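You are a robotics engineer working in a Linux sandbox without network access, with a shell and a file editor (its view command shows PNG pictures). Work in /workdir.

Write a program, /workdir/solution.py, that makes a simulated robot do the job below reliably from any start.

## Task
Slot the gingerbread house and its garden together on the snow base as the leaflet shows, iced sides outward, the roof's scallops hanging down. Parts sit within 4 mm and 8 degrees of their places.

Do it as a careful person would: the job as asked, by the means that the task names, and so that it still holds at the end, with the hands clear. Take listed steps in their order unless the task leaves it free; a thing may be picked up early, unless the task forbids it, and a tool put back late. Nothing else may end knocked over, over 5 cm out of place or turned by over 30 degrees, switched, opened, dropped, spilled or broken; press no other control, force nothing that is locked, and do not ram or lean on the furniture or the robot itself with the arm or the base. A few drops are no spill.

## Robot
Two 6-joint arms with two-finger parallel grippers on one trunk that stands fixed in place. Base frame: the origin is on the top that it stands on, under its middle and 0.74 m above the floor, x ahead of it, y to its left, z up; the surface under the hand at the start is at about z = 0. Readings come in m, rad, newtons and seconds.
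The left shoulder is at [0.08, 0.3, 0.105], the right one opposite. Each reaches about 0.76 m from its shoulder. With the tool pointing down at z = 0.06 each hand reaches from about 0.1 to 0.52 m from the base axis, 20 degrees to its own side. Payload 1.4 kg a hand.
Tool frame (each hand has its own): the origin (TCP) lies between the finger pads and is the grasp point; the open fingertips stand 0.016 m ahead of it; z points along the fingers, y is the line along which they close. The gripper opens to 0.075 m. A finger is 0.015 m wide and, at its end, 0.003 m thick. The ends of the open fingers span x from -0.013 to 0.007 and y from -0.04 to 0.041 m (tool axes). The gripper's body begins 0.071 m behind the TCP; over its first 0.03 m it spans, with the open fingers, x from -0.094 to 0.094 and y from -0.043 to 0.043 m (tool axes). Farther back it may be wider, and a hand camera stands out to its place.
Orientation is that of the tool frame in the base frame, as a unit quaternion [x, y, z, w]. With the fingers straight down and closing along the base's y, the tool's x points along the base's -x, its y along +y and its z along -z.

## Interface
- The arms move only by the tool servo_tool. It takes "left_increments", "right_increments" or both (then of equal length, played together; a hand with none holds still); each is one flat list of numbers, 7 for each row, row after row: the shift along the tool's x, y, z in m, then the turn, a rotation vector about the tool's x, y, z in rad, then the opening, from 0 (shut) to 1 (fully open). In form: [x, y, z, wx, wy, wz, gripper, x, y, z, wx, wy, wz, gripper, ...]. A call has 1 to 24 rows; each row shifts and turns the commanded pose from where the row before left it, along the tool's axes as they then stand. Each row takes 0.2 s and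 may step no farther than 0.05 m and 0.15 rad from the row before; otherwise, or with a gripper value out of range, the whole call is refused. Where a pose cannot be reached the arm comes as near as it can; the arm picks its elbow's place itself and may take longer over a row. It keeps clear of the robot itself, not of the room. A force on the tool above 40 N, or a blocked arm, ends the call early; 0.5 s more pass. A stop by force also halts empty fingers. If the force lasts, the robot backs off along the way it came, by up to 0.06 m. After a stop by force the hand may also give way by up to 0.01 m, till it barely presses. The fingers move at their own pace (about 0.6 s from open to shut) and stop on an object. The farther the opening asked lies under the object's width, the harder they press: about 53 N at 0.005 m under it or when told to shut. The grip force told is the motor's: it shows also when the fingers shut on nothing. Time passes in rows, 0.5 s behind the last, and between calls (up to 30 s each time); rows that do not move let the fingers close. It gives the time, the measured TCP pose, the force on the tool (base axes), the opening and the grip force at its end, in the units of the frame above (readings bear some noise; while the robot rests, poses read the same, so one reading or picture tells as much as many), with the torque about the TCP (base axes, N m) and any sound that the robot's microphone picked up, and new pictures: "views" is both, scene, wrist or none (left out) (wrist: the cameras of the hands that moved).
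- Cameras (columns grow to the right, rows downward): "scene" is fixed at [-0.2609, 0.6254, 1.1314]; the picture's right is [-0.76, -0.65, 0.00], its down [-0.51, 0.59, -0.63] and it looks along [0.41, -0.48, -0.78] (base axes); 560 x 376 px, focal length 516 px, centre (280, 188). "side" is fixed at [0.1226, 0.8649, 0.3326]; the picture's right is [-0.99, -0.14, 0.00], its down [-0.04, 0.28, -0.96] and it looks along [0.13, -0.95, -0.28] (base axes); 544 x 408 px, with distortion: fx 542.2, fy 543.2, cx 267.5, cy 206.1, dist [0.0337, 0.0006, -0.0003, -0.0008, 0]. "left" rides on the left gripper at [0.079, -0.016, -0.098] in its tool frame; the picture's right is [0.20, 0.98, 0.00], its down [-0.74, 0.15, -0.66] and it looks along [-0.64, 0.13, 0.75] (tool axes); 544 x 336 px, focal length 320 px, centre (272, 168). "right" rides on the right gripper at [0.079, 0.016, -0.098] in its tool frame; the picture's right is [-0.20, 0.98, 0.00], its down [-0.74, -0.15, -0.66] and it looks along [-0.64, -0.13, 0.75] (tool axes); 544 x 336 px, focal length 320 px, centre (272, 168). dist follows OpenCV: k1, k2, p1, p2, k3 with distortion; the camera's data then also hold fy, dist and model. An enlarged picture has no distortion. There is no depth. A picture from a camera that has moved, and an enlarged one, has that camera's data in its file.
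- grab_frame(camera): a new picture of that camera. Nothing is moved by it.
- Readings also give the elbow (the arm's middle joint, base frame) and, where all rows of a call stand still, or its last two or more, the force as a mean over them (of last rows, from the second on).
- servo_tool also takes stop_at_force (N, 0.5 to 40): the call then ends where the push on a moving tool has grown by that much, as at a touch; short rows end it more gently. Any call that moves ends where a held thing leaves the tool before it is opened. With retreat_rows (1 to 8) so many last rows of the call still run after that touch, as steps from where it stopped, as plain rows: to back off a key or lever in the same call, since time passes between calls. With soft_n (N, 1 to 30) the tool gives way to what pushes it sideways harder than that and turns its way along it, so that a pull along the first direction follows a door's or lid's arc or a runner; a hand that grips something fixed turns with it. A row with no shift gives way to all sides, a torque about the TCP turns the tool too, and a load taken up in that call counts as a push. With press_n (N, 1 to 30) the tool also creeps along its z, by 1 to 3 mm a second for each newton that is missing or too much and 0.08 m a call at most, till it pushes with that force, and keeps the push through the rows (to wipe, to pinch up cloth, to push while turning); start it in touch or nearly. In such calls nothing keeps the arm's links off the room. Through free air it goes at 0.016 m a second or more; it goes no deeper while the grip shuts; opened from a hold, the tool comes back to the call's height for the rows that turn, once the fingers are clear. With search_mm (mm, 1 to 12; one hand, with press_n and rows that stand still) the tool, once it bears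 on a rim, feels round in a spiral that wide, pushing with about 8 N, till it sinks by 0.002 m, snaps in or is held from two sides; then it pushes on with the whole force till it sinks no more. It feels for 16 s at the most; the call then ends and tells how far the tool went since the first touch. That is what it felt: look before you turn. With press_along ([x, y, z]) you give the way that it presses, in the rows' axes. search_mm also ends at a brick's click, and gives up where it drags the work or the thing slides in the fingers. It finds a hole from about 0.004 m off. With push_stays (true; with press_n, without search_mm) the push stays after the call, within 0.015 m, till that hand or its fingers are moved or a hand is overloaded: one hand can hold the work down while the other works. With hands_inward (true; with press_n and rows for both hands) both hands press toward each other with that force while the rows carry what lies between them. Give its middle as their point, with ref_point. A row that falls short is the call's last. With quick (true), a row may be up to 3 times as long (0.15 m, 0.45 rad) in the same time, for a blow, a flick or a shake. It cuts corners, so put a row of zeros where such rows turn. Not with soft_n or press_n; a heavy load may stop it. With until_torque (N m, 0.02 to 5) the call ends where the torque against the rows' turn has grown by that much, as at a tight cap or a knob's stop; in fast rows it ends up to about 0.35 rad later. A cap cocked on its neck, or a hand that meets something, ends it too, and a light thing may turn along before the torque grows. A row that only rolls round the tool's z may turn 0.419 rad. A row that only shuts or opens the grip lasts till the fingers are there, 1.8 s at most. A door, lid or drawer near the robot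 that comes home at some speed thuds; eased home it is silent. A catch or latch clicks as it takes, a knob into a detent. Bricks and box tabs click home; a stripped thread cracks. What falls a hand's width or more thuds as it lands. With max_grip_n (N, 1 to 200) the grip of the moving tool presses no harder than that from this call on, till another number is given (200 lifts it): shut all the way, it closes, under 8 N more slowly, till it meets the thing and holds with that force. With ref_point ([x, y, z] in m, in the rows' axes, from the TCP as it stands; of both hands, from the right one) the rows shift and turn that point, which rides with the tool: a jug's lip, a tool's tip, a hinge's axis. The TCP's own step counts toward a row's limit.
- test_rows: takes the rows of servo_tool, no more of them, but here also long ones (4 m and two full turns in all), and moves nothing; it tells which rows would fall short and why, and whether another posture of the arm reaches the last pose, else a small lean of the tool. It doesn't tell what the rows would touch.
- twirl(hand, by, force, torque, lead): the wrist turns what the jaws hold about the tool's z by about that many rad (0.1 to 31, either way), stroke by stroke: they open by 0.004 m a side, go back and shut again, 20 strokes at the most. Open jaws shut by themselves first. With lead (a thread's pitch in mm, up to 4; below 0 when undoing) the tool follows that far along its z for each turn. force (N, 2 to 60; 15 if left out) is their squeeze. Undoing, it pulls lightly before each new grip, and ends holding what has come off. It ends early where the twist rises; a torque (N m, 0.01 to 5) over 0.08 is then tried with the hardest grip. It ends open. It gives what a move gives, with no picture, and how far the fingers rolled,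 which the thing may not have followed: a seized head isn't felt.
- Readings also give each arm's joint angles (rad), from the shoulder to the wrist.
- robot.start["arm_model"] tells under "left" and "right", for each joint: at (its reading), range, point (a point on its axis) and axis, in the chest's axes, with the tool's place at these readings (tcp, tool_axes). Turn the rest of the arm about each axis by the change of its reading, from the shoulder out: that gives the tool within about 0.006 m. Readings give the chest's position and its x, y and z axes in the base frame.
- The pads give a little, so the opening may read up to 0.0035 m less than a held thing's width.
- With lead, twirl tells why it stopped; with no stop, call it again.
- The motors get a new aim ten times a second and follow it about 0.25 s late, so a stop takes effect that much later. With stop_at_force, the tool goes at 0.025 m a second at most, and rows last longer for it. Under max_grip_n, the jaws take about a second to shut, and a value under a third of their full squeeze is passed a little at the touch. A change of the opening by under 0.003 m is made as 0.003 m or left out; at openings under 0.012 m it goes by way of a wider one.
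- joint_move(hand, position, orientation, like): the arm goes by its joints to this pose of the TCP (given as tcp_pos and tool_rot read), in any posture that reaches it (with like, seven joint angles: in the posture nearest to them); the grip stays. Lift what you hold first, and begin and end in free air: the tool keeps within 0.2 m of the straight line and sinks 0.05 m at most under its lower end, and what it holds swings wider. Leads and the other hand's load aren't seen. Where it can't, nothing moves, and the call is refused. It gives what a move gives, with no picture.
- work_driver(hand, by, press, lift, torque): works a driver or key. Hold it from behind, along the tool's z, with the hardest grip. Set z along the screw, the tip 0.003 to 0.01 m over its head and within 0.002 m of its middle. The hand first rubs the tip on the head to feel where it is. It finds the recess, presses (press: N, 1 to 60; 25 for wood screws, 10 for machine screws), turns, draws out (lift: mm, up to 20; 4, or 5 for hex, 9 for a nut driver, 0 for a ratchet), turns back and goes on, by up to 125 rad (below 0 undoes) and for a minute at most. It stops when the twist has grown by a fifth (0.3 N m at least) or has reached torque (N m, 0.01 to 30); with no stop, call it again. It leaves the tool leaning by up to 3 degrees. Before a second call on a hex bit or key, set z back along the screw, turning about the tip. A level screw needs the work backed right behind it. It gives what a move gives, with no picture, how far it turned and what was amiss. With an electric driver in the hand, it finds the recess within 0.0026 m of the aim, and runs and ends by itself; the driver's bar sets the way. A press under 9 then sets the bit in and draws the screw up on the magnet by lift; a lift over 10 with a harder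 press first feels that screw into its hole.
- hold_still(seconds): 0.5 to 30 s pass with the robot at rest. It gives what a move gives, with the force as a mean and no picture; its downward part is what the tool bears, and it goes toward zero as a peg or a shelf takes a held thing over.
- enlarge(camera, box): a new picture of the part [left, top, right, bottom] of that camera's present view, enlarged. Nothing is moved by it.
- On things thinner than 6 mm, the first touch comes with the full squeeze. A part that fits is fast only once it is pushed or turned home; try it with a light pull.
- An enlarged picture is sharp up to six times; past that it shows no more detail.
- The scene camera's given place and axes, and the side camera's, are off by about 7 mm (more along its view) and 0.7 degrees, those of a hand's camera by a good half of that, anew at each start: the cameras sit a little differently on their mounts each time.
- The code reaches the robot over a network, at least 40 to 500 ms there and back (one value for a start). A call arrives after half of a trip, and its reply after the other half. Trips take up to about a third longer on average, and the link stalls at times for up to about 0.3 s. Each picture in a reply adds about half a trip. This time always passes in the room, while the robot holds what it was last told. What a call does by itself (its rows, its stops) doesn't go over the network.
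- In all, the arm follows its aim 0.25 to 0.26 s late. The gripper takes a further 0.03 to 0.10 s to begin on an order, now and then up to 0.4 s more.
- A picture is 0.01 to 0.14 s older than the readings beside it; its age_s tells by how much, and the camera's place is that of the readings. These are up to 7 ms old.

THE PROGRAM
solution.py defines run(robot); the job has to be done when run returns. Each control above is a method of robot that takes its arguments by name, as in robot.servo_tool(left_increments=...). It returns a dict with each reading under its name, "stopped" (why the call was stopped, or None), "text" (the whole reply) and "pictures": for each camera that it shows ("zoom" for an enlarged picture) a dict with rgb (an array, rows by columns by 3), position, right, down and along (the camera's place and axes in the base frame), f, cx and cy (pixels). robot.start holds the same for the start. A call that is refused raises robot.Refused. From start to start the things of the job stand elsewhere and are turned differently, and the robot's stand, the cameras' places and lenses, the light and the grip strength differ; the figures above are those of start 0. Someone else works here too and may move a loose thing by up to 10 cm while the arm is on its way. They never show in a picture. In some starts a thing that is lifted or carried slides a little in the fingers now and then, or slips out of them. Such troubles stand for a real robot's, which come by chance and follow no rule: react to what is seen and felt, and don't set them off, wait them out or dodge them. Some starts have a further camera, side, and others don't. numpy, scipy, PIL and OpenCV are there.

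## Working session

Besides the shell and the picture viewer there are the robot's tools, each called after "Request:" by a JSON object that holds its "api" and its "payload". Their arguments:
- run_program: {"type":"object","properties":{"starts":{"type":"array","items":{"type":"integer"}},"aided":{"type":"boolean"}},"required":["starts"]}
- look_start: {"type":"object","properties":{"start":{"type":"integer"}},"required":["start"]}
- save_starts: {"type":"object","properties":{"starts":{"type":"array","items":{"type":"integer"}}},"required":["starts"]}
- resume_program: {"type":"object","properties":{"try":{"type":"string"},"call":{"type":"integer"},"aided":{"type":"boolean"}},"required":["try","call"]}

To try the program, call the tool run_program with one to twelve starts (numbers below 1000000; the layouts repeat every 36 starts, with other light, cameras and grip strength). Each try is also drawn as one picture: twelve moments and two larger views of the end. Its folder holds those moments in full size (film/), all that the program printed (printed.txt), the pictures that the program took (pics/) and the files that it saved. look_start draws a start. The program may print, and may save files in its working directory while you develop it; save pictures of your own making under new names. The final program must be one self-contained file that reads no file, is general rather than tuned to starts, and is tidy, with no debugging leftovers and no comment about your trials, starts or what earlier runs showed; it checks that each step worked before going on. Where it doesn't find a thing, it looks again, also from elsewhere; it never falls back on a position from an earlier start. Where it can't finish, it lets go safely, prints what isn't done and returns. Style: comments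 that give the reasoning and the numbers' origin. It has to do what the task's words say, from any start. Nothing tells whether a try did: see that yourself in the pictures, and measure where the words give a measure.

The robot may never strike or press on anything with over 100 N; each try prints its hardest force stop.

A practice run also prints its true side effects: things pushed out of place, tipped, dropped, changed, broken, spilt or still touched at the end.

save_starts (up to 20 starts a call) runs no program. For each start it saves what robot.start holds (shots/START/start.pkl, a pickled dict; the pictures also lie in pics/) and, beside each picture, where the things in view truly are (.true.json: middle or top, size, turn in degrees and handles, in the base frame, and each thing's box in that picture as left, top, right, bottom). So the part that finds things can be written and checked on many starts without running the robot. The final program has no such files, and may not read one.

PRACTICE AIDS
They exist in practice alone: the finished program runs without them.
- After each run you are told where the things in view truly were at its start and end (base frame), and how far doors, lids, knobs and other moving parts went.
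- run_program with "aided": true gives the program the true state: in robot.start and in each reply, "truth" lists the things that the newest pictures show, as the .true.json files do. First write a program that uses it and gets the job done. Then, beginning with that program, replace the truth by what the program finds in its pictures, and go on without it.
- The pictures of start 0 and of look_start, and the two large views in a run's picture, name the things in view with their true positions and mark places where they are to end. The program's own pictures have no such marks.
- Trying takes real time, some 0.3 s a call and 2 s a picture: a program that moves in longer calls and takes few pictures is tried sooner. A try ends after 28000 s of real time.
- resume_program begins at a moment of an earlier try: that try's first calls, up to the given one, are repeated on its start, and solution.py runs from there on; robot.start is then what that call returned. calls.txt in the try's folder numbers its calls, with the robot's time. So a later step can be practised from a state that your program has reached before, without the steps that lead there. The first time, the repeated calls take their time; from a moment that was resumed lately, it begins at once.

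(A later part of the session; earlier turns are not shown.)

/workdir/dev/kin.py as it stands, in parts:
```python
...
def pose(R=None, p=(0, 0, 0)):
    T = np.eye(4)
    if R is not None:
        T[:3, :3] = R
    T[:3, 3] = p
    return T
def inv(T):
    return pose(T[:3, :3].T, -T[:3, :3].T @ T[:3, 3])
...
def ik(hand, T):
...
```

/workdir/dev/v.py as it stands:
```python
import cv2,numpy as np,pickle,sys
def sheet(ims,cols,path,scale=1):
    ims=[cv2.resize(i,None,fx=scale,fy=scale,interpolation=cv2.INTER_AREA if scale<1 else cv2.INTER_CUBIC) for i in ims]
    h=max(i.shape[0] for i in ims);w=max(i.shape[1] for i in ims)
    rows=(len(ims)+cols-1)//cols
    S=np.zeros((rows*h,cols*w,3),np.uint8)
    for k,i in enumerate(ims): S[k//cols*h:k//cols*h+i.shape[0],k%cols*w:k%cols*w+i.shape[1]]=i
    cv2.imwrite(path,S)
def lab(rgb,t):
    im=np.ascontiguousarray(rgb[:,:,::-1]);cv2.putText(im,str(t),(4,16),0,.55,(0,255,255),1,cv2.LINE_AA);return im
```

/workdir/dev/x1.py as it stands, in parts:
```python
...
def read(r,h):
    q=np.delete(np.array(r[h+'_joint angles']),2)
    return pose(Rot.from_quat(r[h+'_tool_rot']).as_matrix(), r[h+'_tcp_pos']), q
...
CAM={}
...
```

View /tmp/a.png

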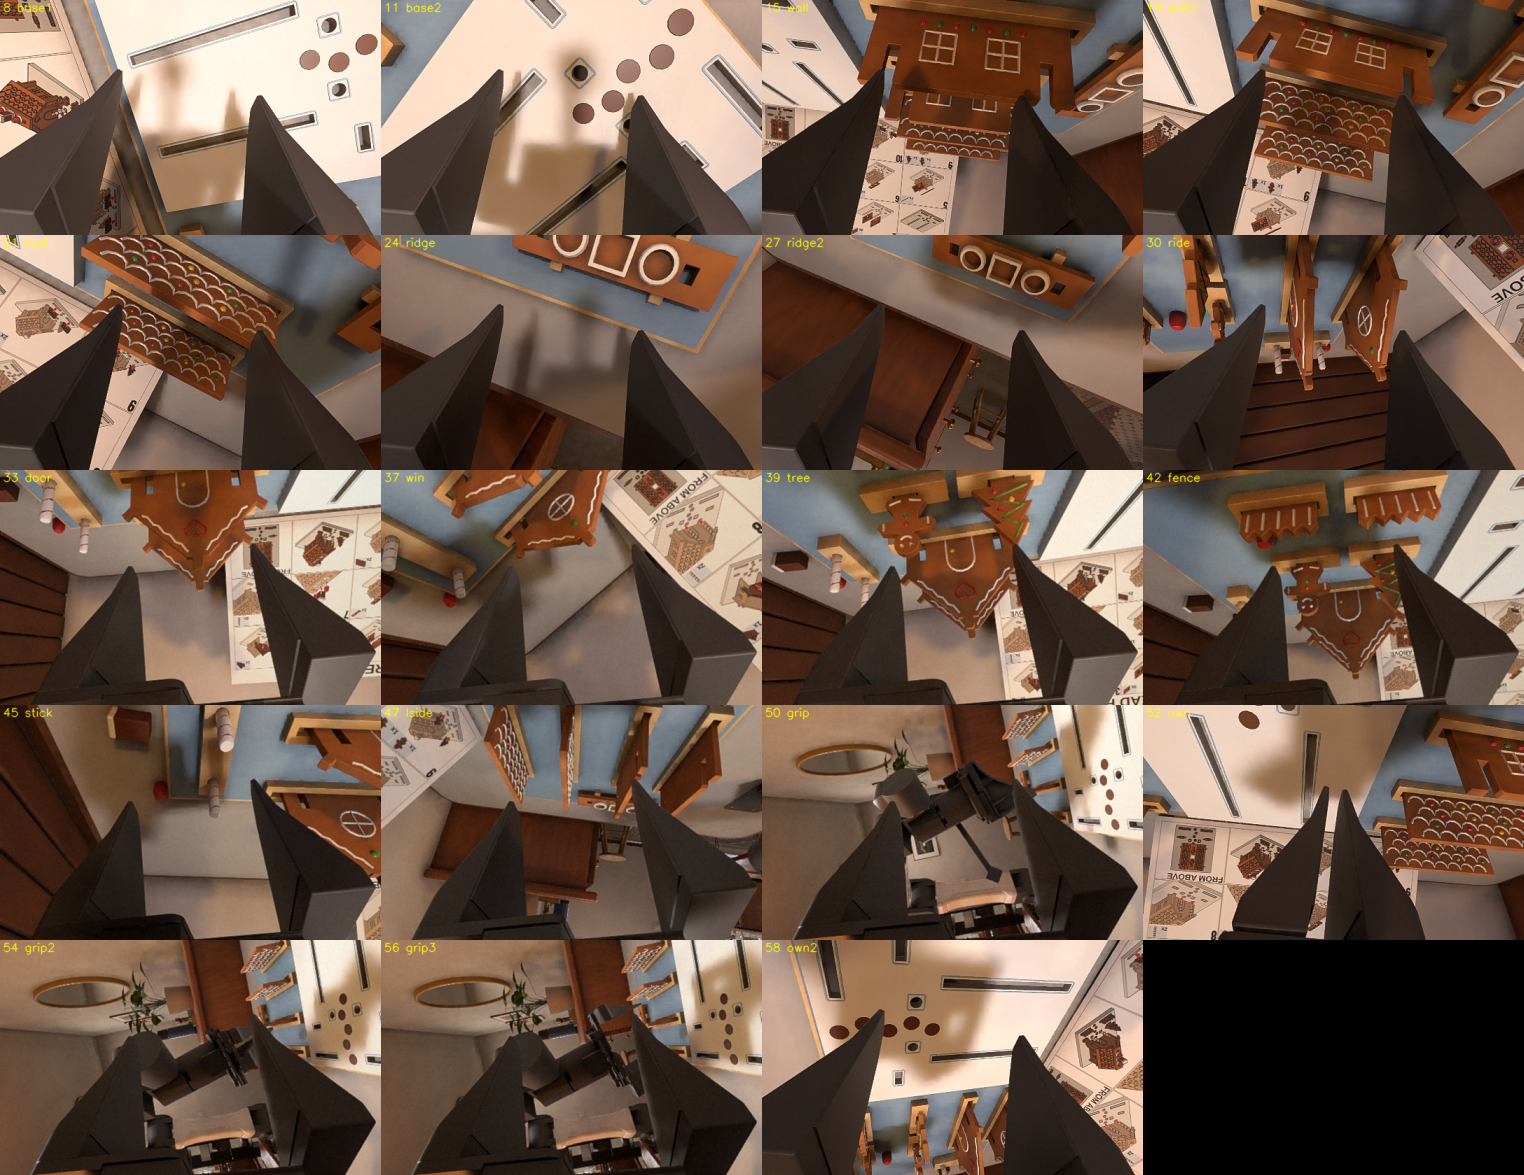

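View /tmp/b.png

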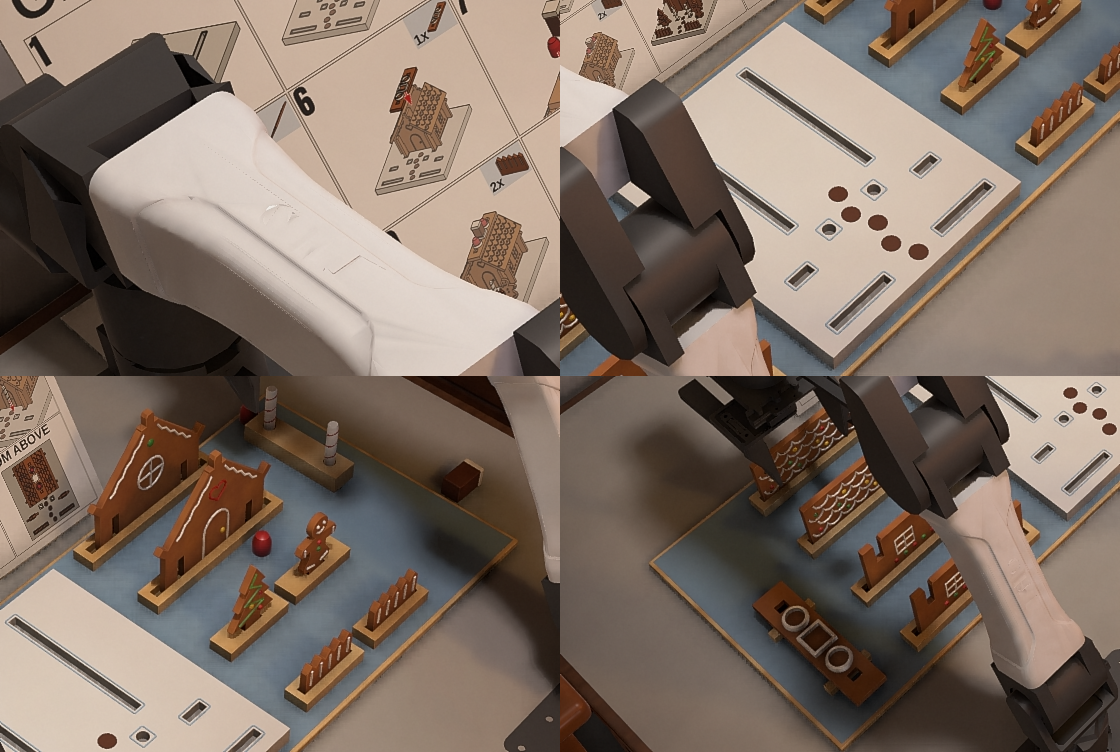

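```bash
cd /workdir/dev; python3 - <<'E'
from v import *
from kin import *
exec(open('x1.py').read())
log=pickle.load(open('../runs/006_start11/log.pkl','rb'))
print(log[24][3])
for i in (21,24,27):
    p=log[i][2];C=pose(np.array([p['right'],p['down'],p['along']]).T,p['position']);T=C@inv(CAM['left']);print(T[:3,3],ik('left',T))
sheet([lab(log[i][2]['rgb'],i) for i in (1,2,9,14,51,55)],2,'/tmp/c.png',1.3)
sheet([lab(log[i][2]['rgb'],i) for i in (3,4,5,6,7,53)],2,'/tmp/d.png',1.3)
E
```

```text
{'stopped': None, 'taken': ''}
[0.3746 0.2638 0.1184] [-0.0454  0.1975  1.6494  1.161   1.3264  0.2425]
[0.3077 0.4332 0.0922] [-0.8448  0.1424  1.9185  1.1166  1.1529  0.8161]
[0.3078 0.3532 0.1456] [-0.2222 -0.3687  2.0703  1.073   1.806   1.3186]
```

View /tmp/c.png

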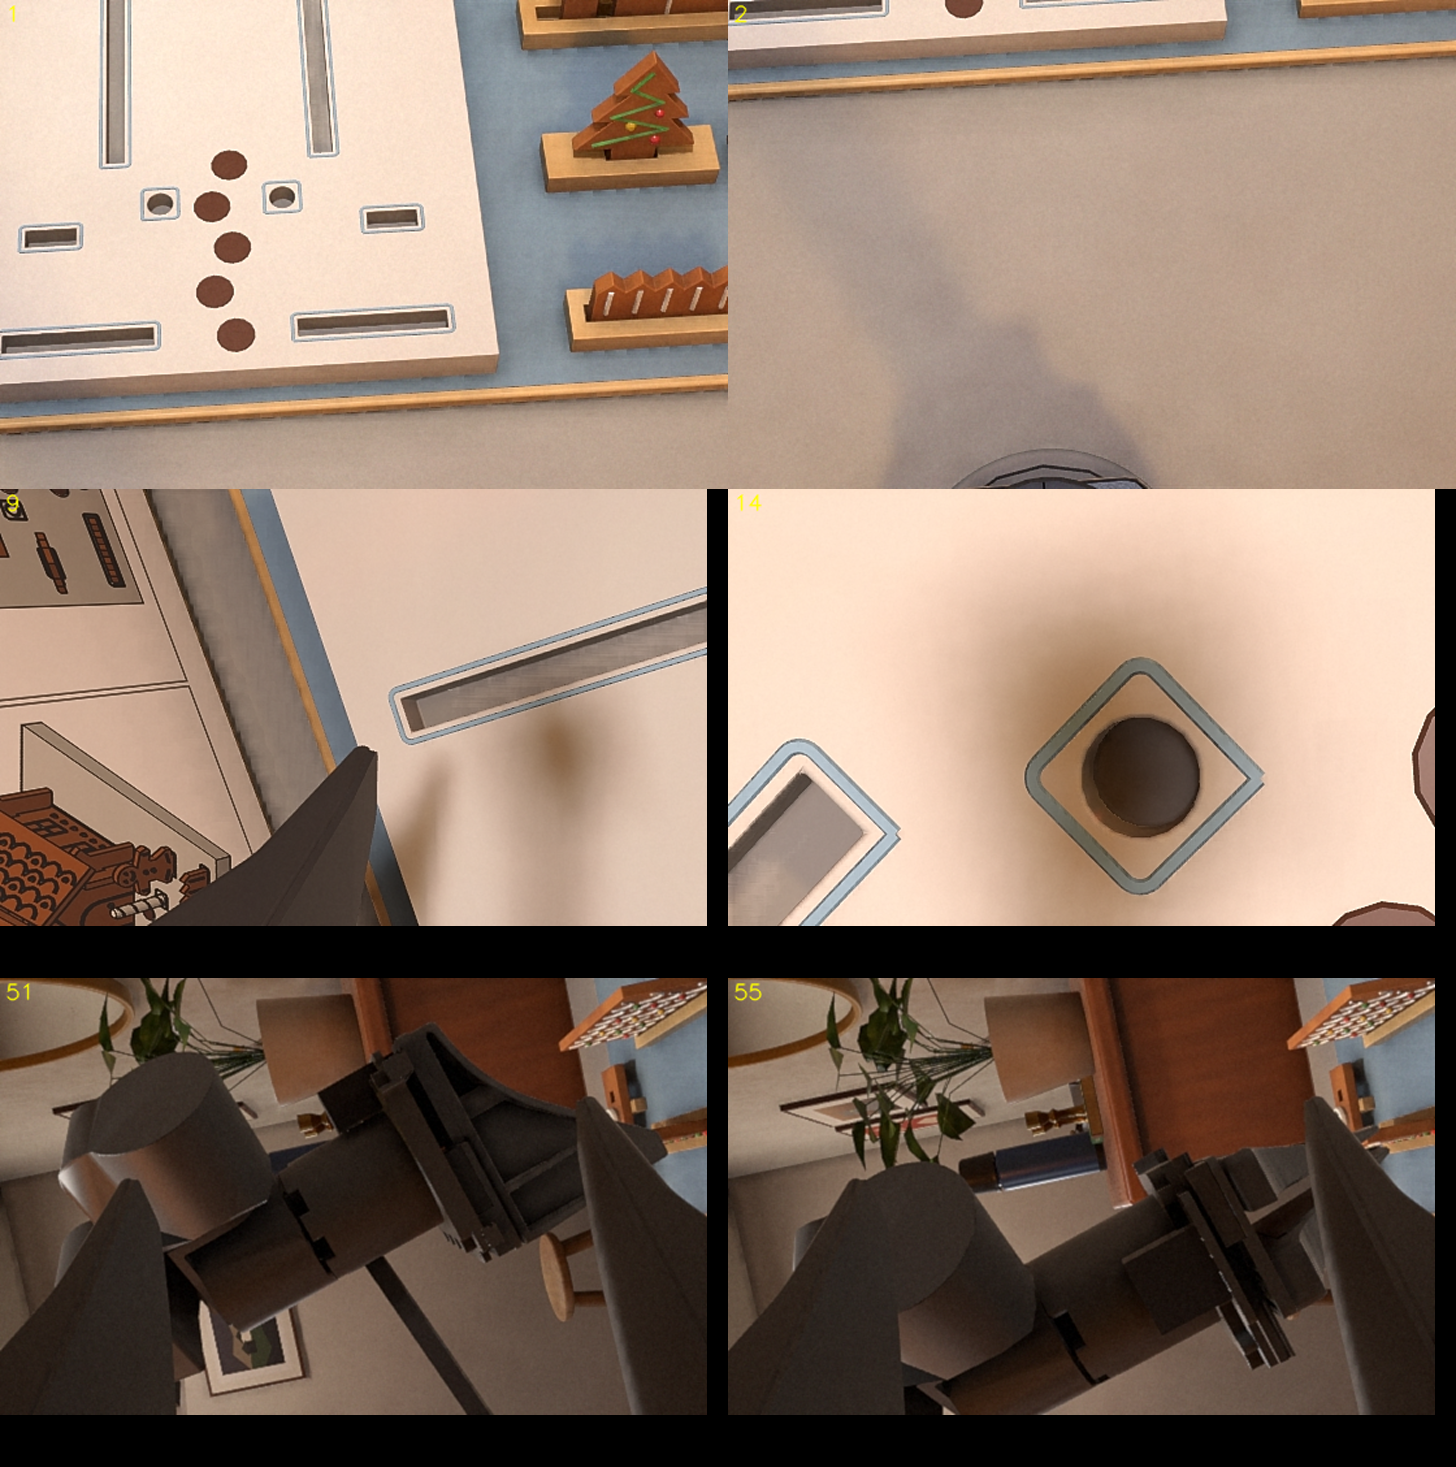

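View /tmp/d.png

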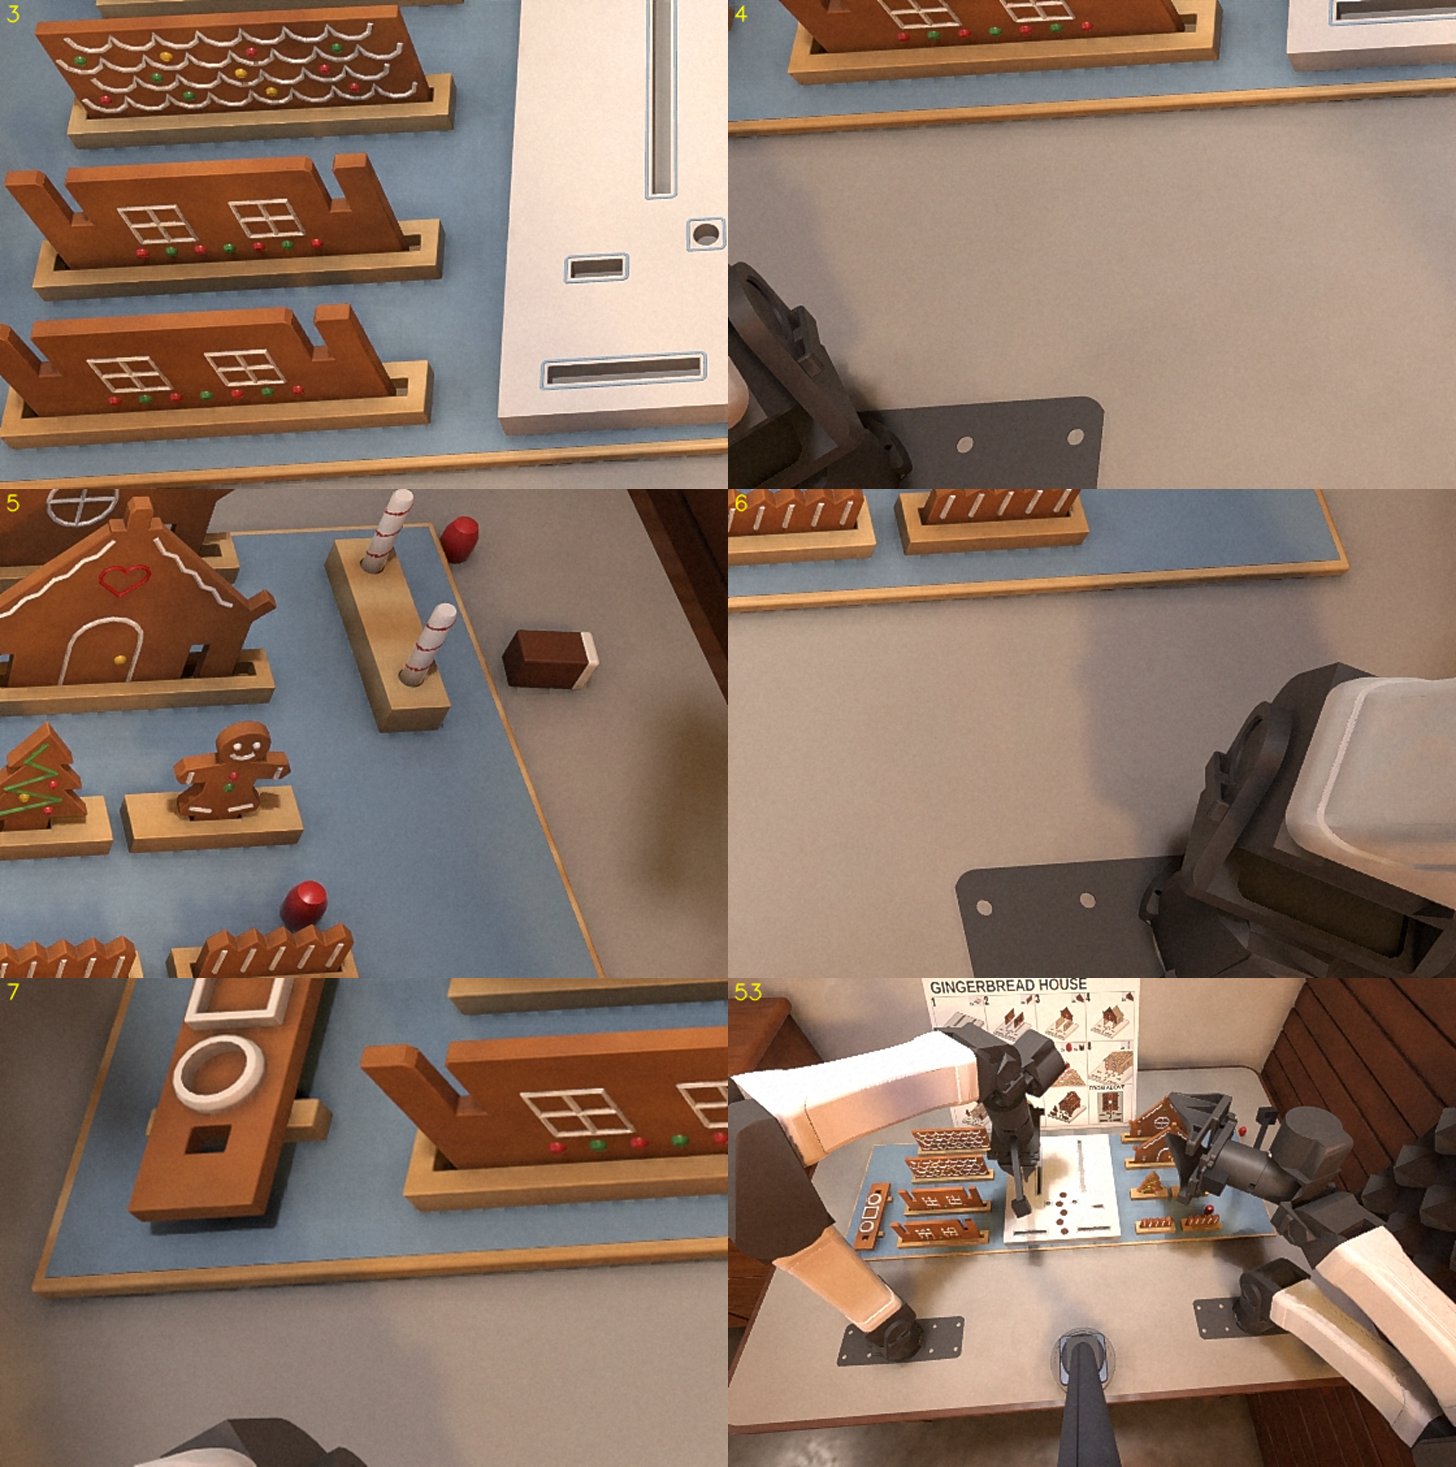

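```bash
cd /workdir; cat > solution.py <<'E'
def run(robot):
    print(robot.start['text'])
    robot.grab_frame(camera='scene');robot.grab_frame(camera='side')
    robot.enlarge(camera='scene',box=[0,0,280,188])
E
```

```text
(no output)
```

Request:
{"api": "resume_program", "payload": {"try": "006_start11", "call": 48}}

```text
start 11: the program ran to its end; ended at 59 s after 3 calls; force stops 0; side effects: none; picture: runs/007_start11/film.png
truly, at the start (base frame, m): gingerbread side wall middle [0.24, 0.25, 0.047], turned -90.0 degrees; gingerbread side wall middle [0.31, 0.25, 0.047], turned -90.0 degrees; gingerbread door gable middle [0.4, -0.2, 0.071], turned -90.0 degrees; gingerbread window gable middle [0.475, -0.2, 0.071], turned -90.0 degrees; gingerbread roof panel middle [0.39, 0.25, 0.045], turned -90.0 degrees; gingerbread roof panel middle [0.465, 0.25, 0.045], turned -90.0 degrees; gingerbread ridge strip middle [0.3, 0.392, 0.026], turned -90.0 degrees; gingerbread chimney middle [0.405, -0.424, 0.01], turned 173.0 degrees; gumdrop middle [0.486, -0.404, 0.011], turned -45.0 degrees; peppermint stick middle [0.385, -0.345, 0.042], turned -90.0 degrees; gingerbread fence middle [0.24, -0.155, 0.03], turned -90.0 degrees; gumdrop middle [0.271, -0.27, 0.02], turned 141.0 degrees; peppermint stick middle [0.455, -0.345, 0.042], turned -90.0 degrees; gingerbread fence middle [0.24, -0.245, 0.03], turned -90.0 degrees; gingerbread fir tree middle [0.32, -0.155, 0.05], turned -90.0 degrees; gingerbread man middle [0.32, -0.24, 0.047], turned -90.0 degrees
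truly, at the end (base frame, m): gingerbread side wall middle [0.24, 0.25, 0.047], turned -90.0 degrees; gingerbread side wall middle [0.31, 0.25, 0.047], turned -90.0 degrees; gingerbread door gable middle [0.4, -0.2, 0.071], turned -90.0 degrees; gingerbread window gable middle [0.475, -0.2, 0.071], turned -90.0 degrees; gingerbread roof panel middle [0.39, 0.25, 0.045], turned -90.0 degrees; gingerbread roof panel middle [0.465, 0.25, 0.045], turned -90.0 degrees; gingerbread ridge strip middle [0.3, 0.392, 0.026], turned -90.0 degrees; gingerbread chimney middle [0.405, -0.424, 0.01], turned 173.0 degrees; gumdrop middle [0.486, -0.404, 0.011], turned -45.0 degrees; peppermint stick middle [0.385, -0.345, 0.042], turned -90.0 degrees; gingerbread fence middle [0.24, -0.155, 0.03], turned -90.0 degrees; gumdrop middle [0.271, -0.27, 0.02], turned 141.0 degrees; peppermint stick middle [0.455, -0.345, 0.042], turned -90.0 degrees; gingerbread fence middle [0.24, -0.245, 0.03], turned -90.0 degrees; gingerbread fir tree middle [0.32, -0.155, 0.05], turned -90.0 degrees; gingerbread man middle [0.32, -0.24, 0.047], turned -90.0 degrees
t: 58.7
left_tcp_pos: [0.3067, 0.4333, 0.0926]
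left_tool_rot: [0.724, -0.658, 0.208, 0.015]
left_wrist_force: [-0.5, 0.1, 0.0]
left_wrist_torque: [-0.04, -0.01, 0.03]
left_opening: 0.075
left_finger_force: 0.1
left_joint angles: [-0.846, 0.141, 0.0, 1.918, 1.119, 1.152, 0.812]
left_elbow: [0.0979, 0.343, 0.3659]
right_tcp_pos: [0.2519, -0.4217, 0.2475]
right_tool_rot: [0.175, 0.95, -0.096, 0.238]
right_wrist_force: [0.1, 1.2, 0.3]
right_wrist_torque: [0.01, -0.03, 0.0]
right_opening: 0.075
right_finger_force: 0.1
right_joint angles: [-0.518, -0.36, 0.0, 1.649, 1.333, 1.595, -0.159]
right_elbow: [-0.0031, -0.264, 0.352]
left joints allow a turn about the tool's z of: [2.967, -1.222]
the left forearm leant on something, up to 33 N
chest position: [-0.0001, -0.0, 0.105]
chest axes: [[1.0, 0.0, 0.0], [0.0, 1.0, 0.0001], [0.0, -0.0001, 1.0]]
head pan, tilt: [-0.077, 1.047]
stops so far: 1
stopped in row 5 (left hand): the arm was blocked (forearm on something outside); the commanded pose is now the measured one
```

```bash
cd /workdir/dev; ls ../runs/007_start11/pics | grep png | tail -5; python3 - <<'E'
from v import *
import glob
fs=sorted(glob.glob('../runs/007_start11/pics/*.png'))[-3:]
sheet([cv2.imread(f) for f in fs],3,'/tmp/c.png',1)
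E
```

```text
059_scene.png
060_side.png
061_zoom.png
```

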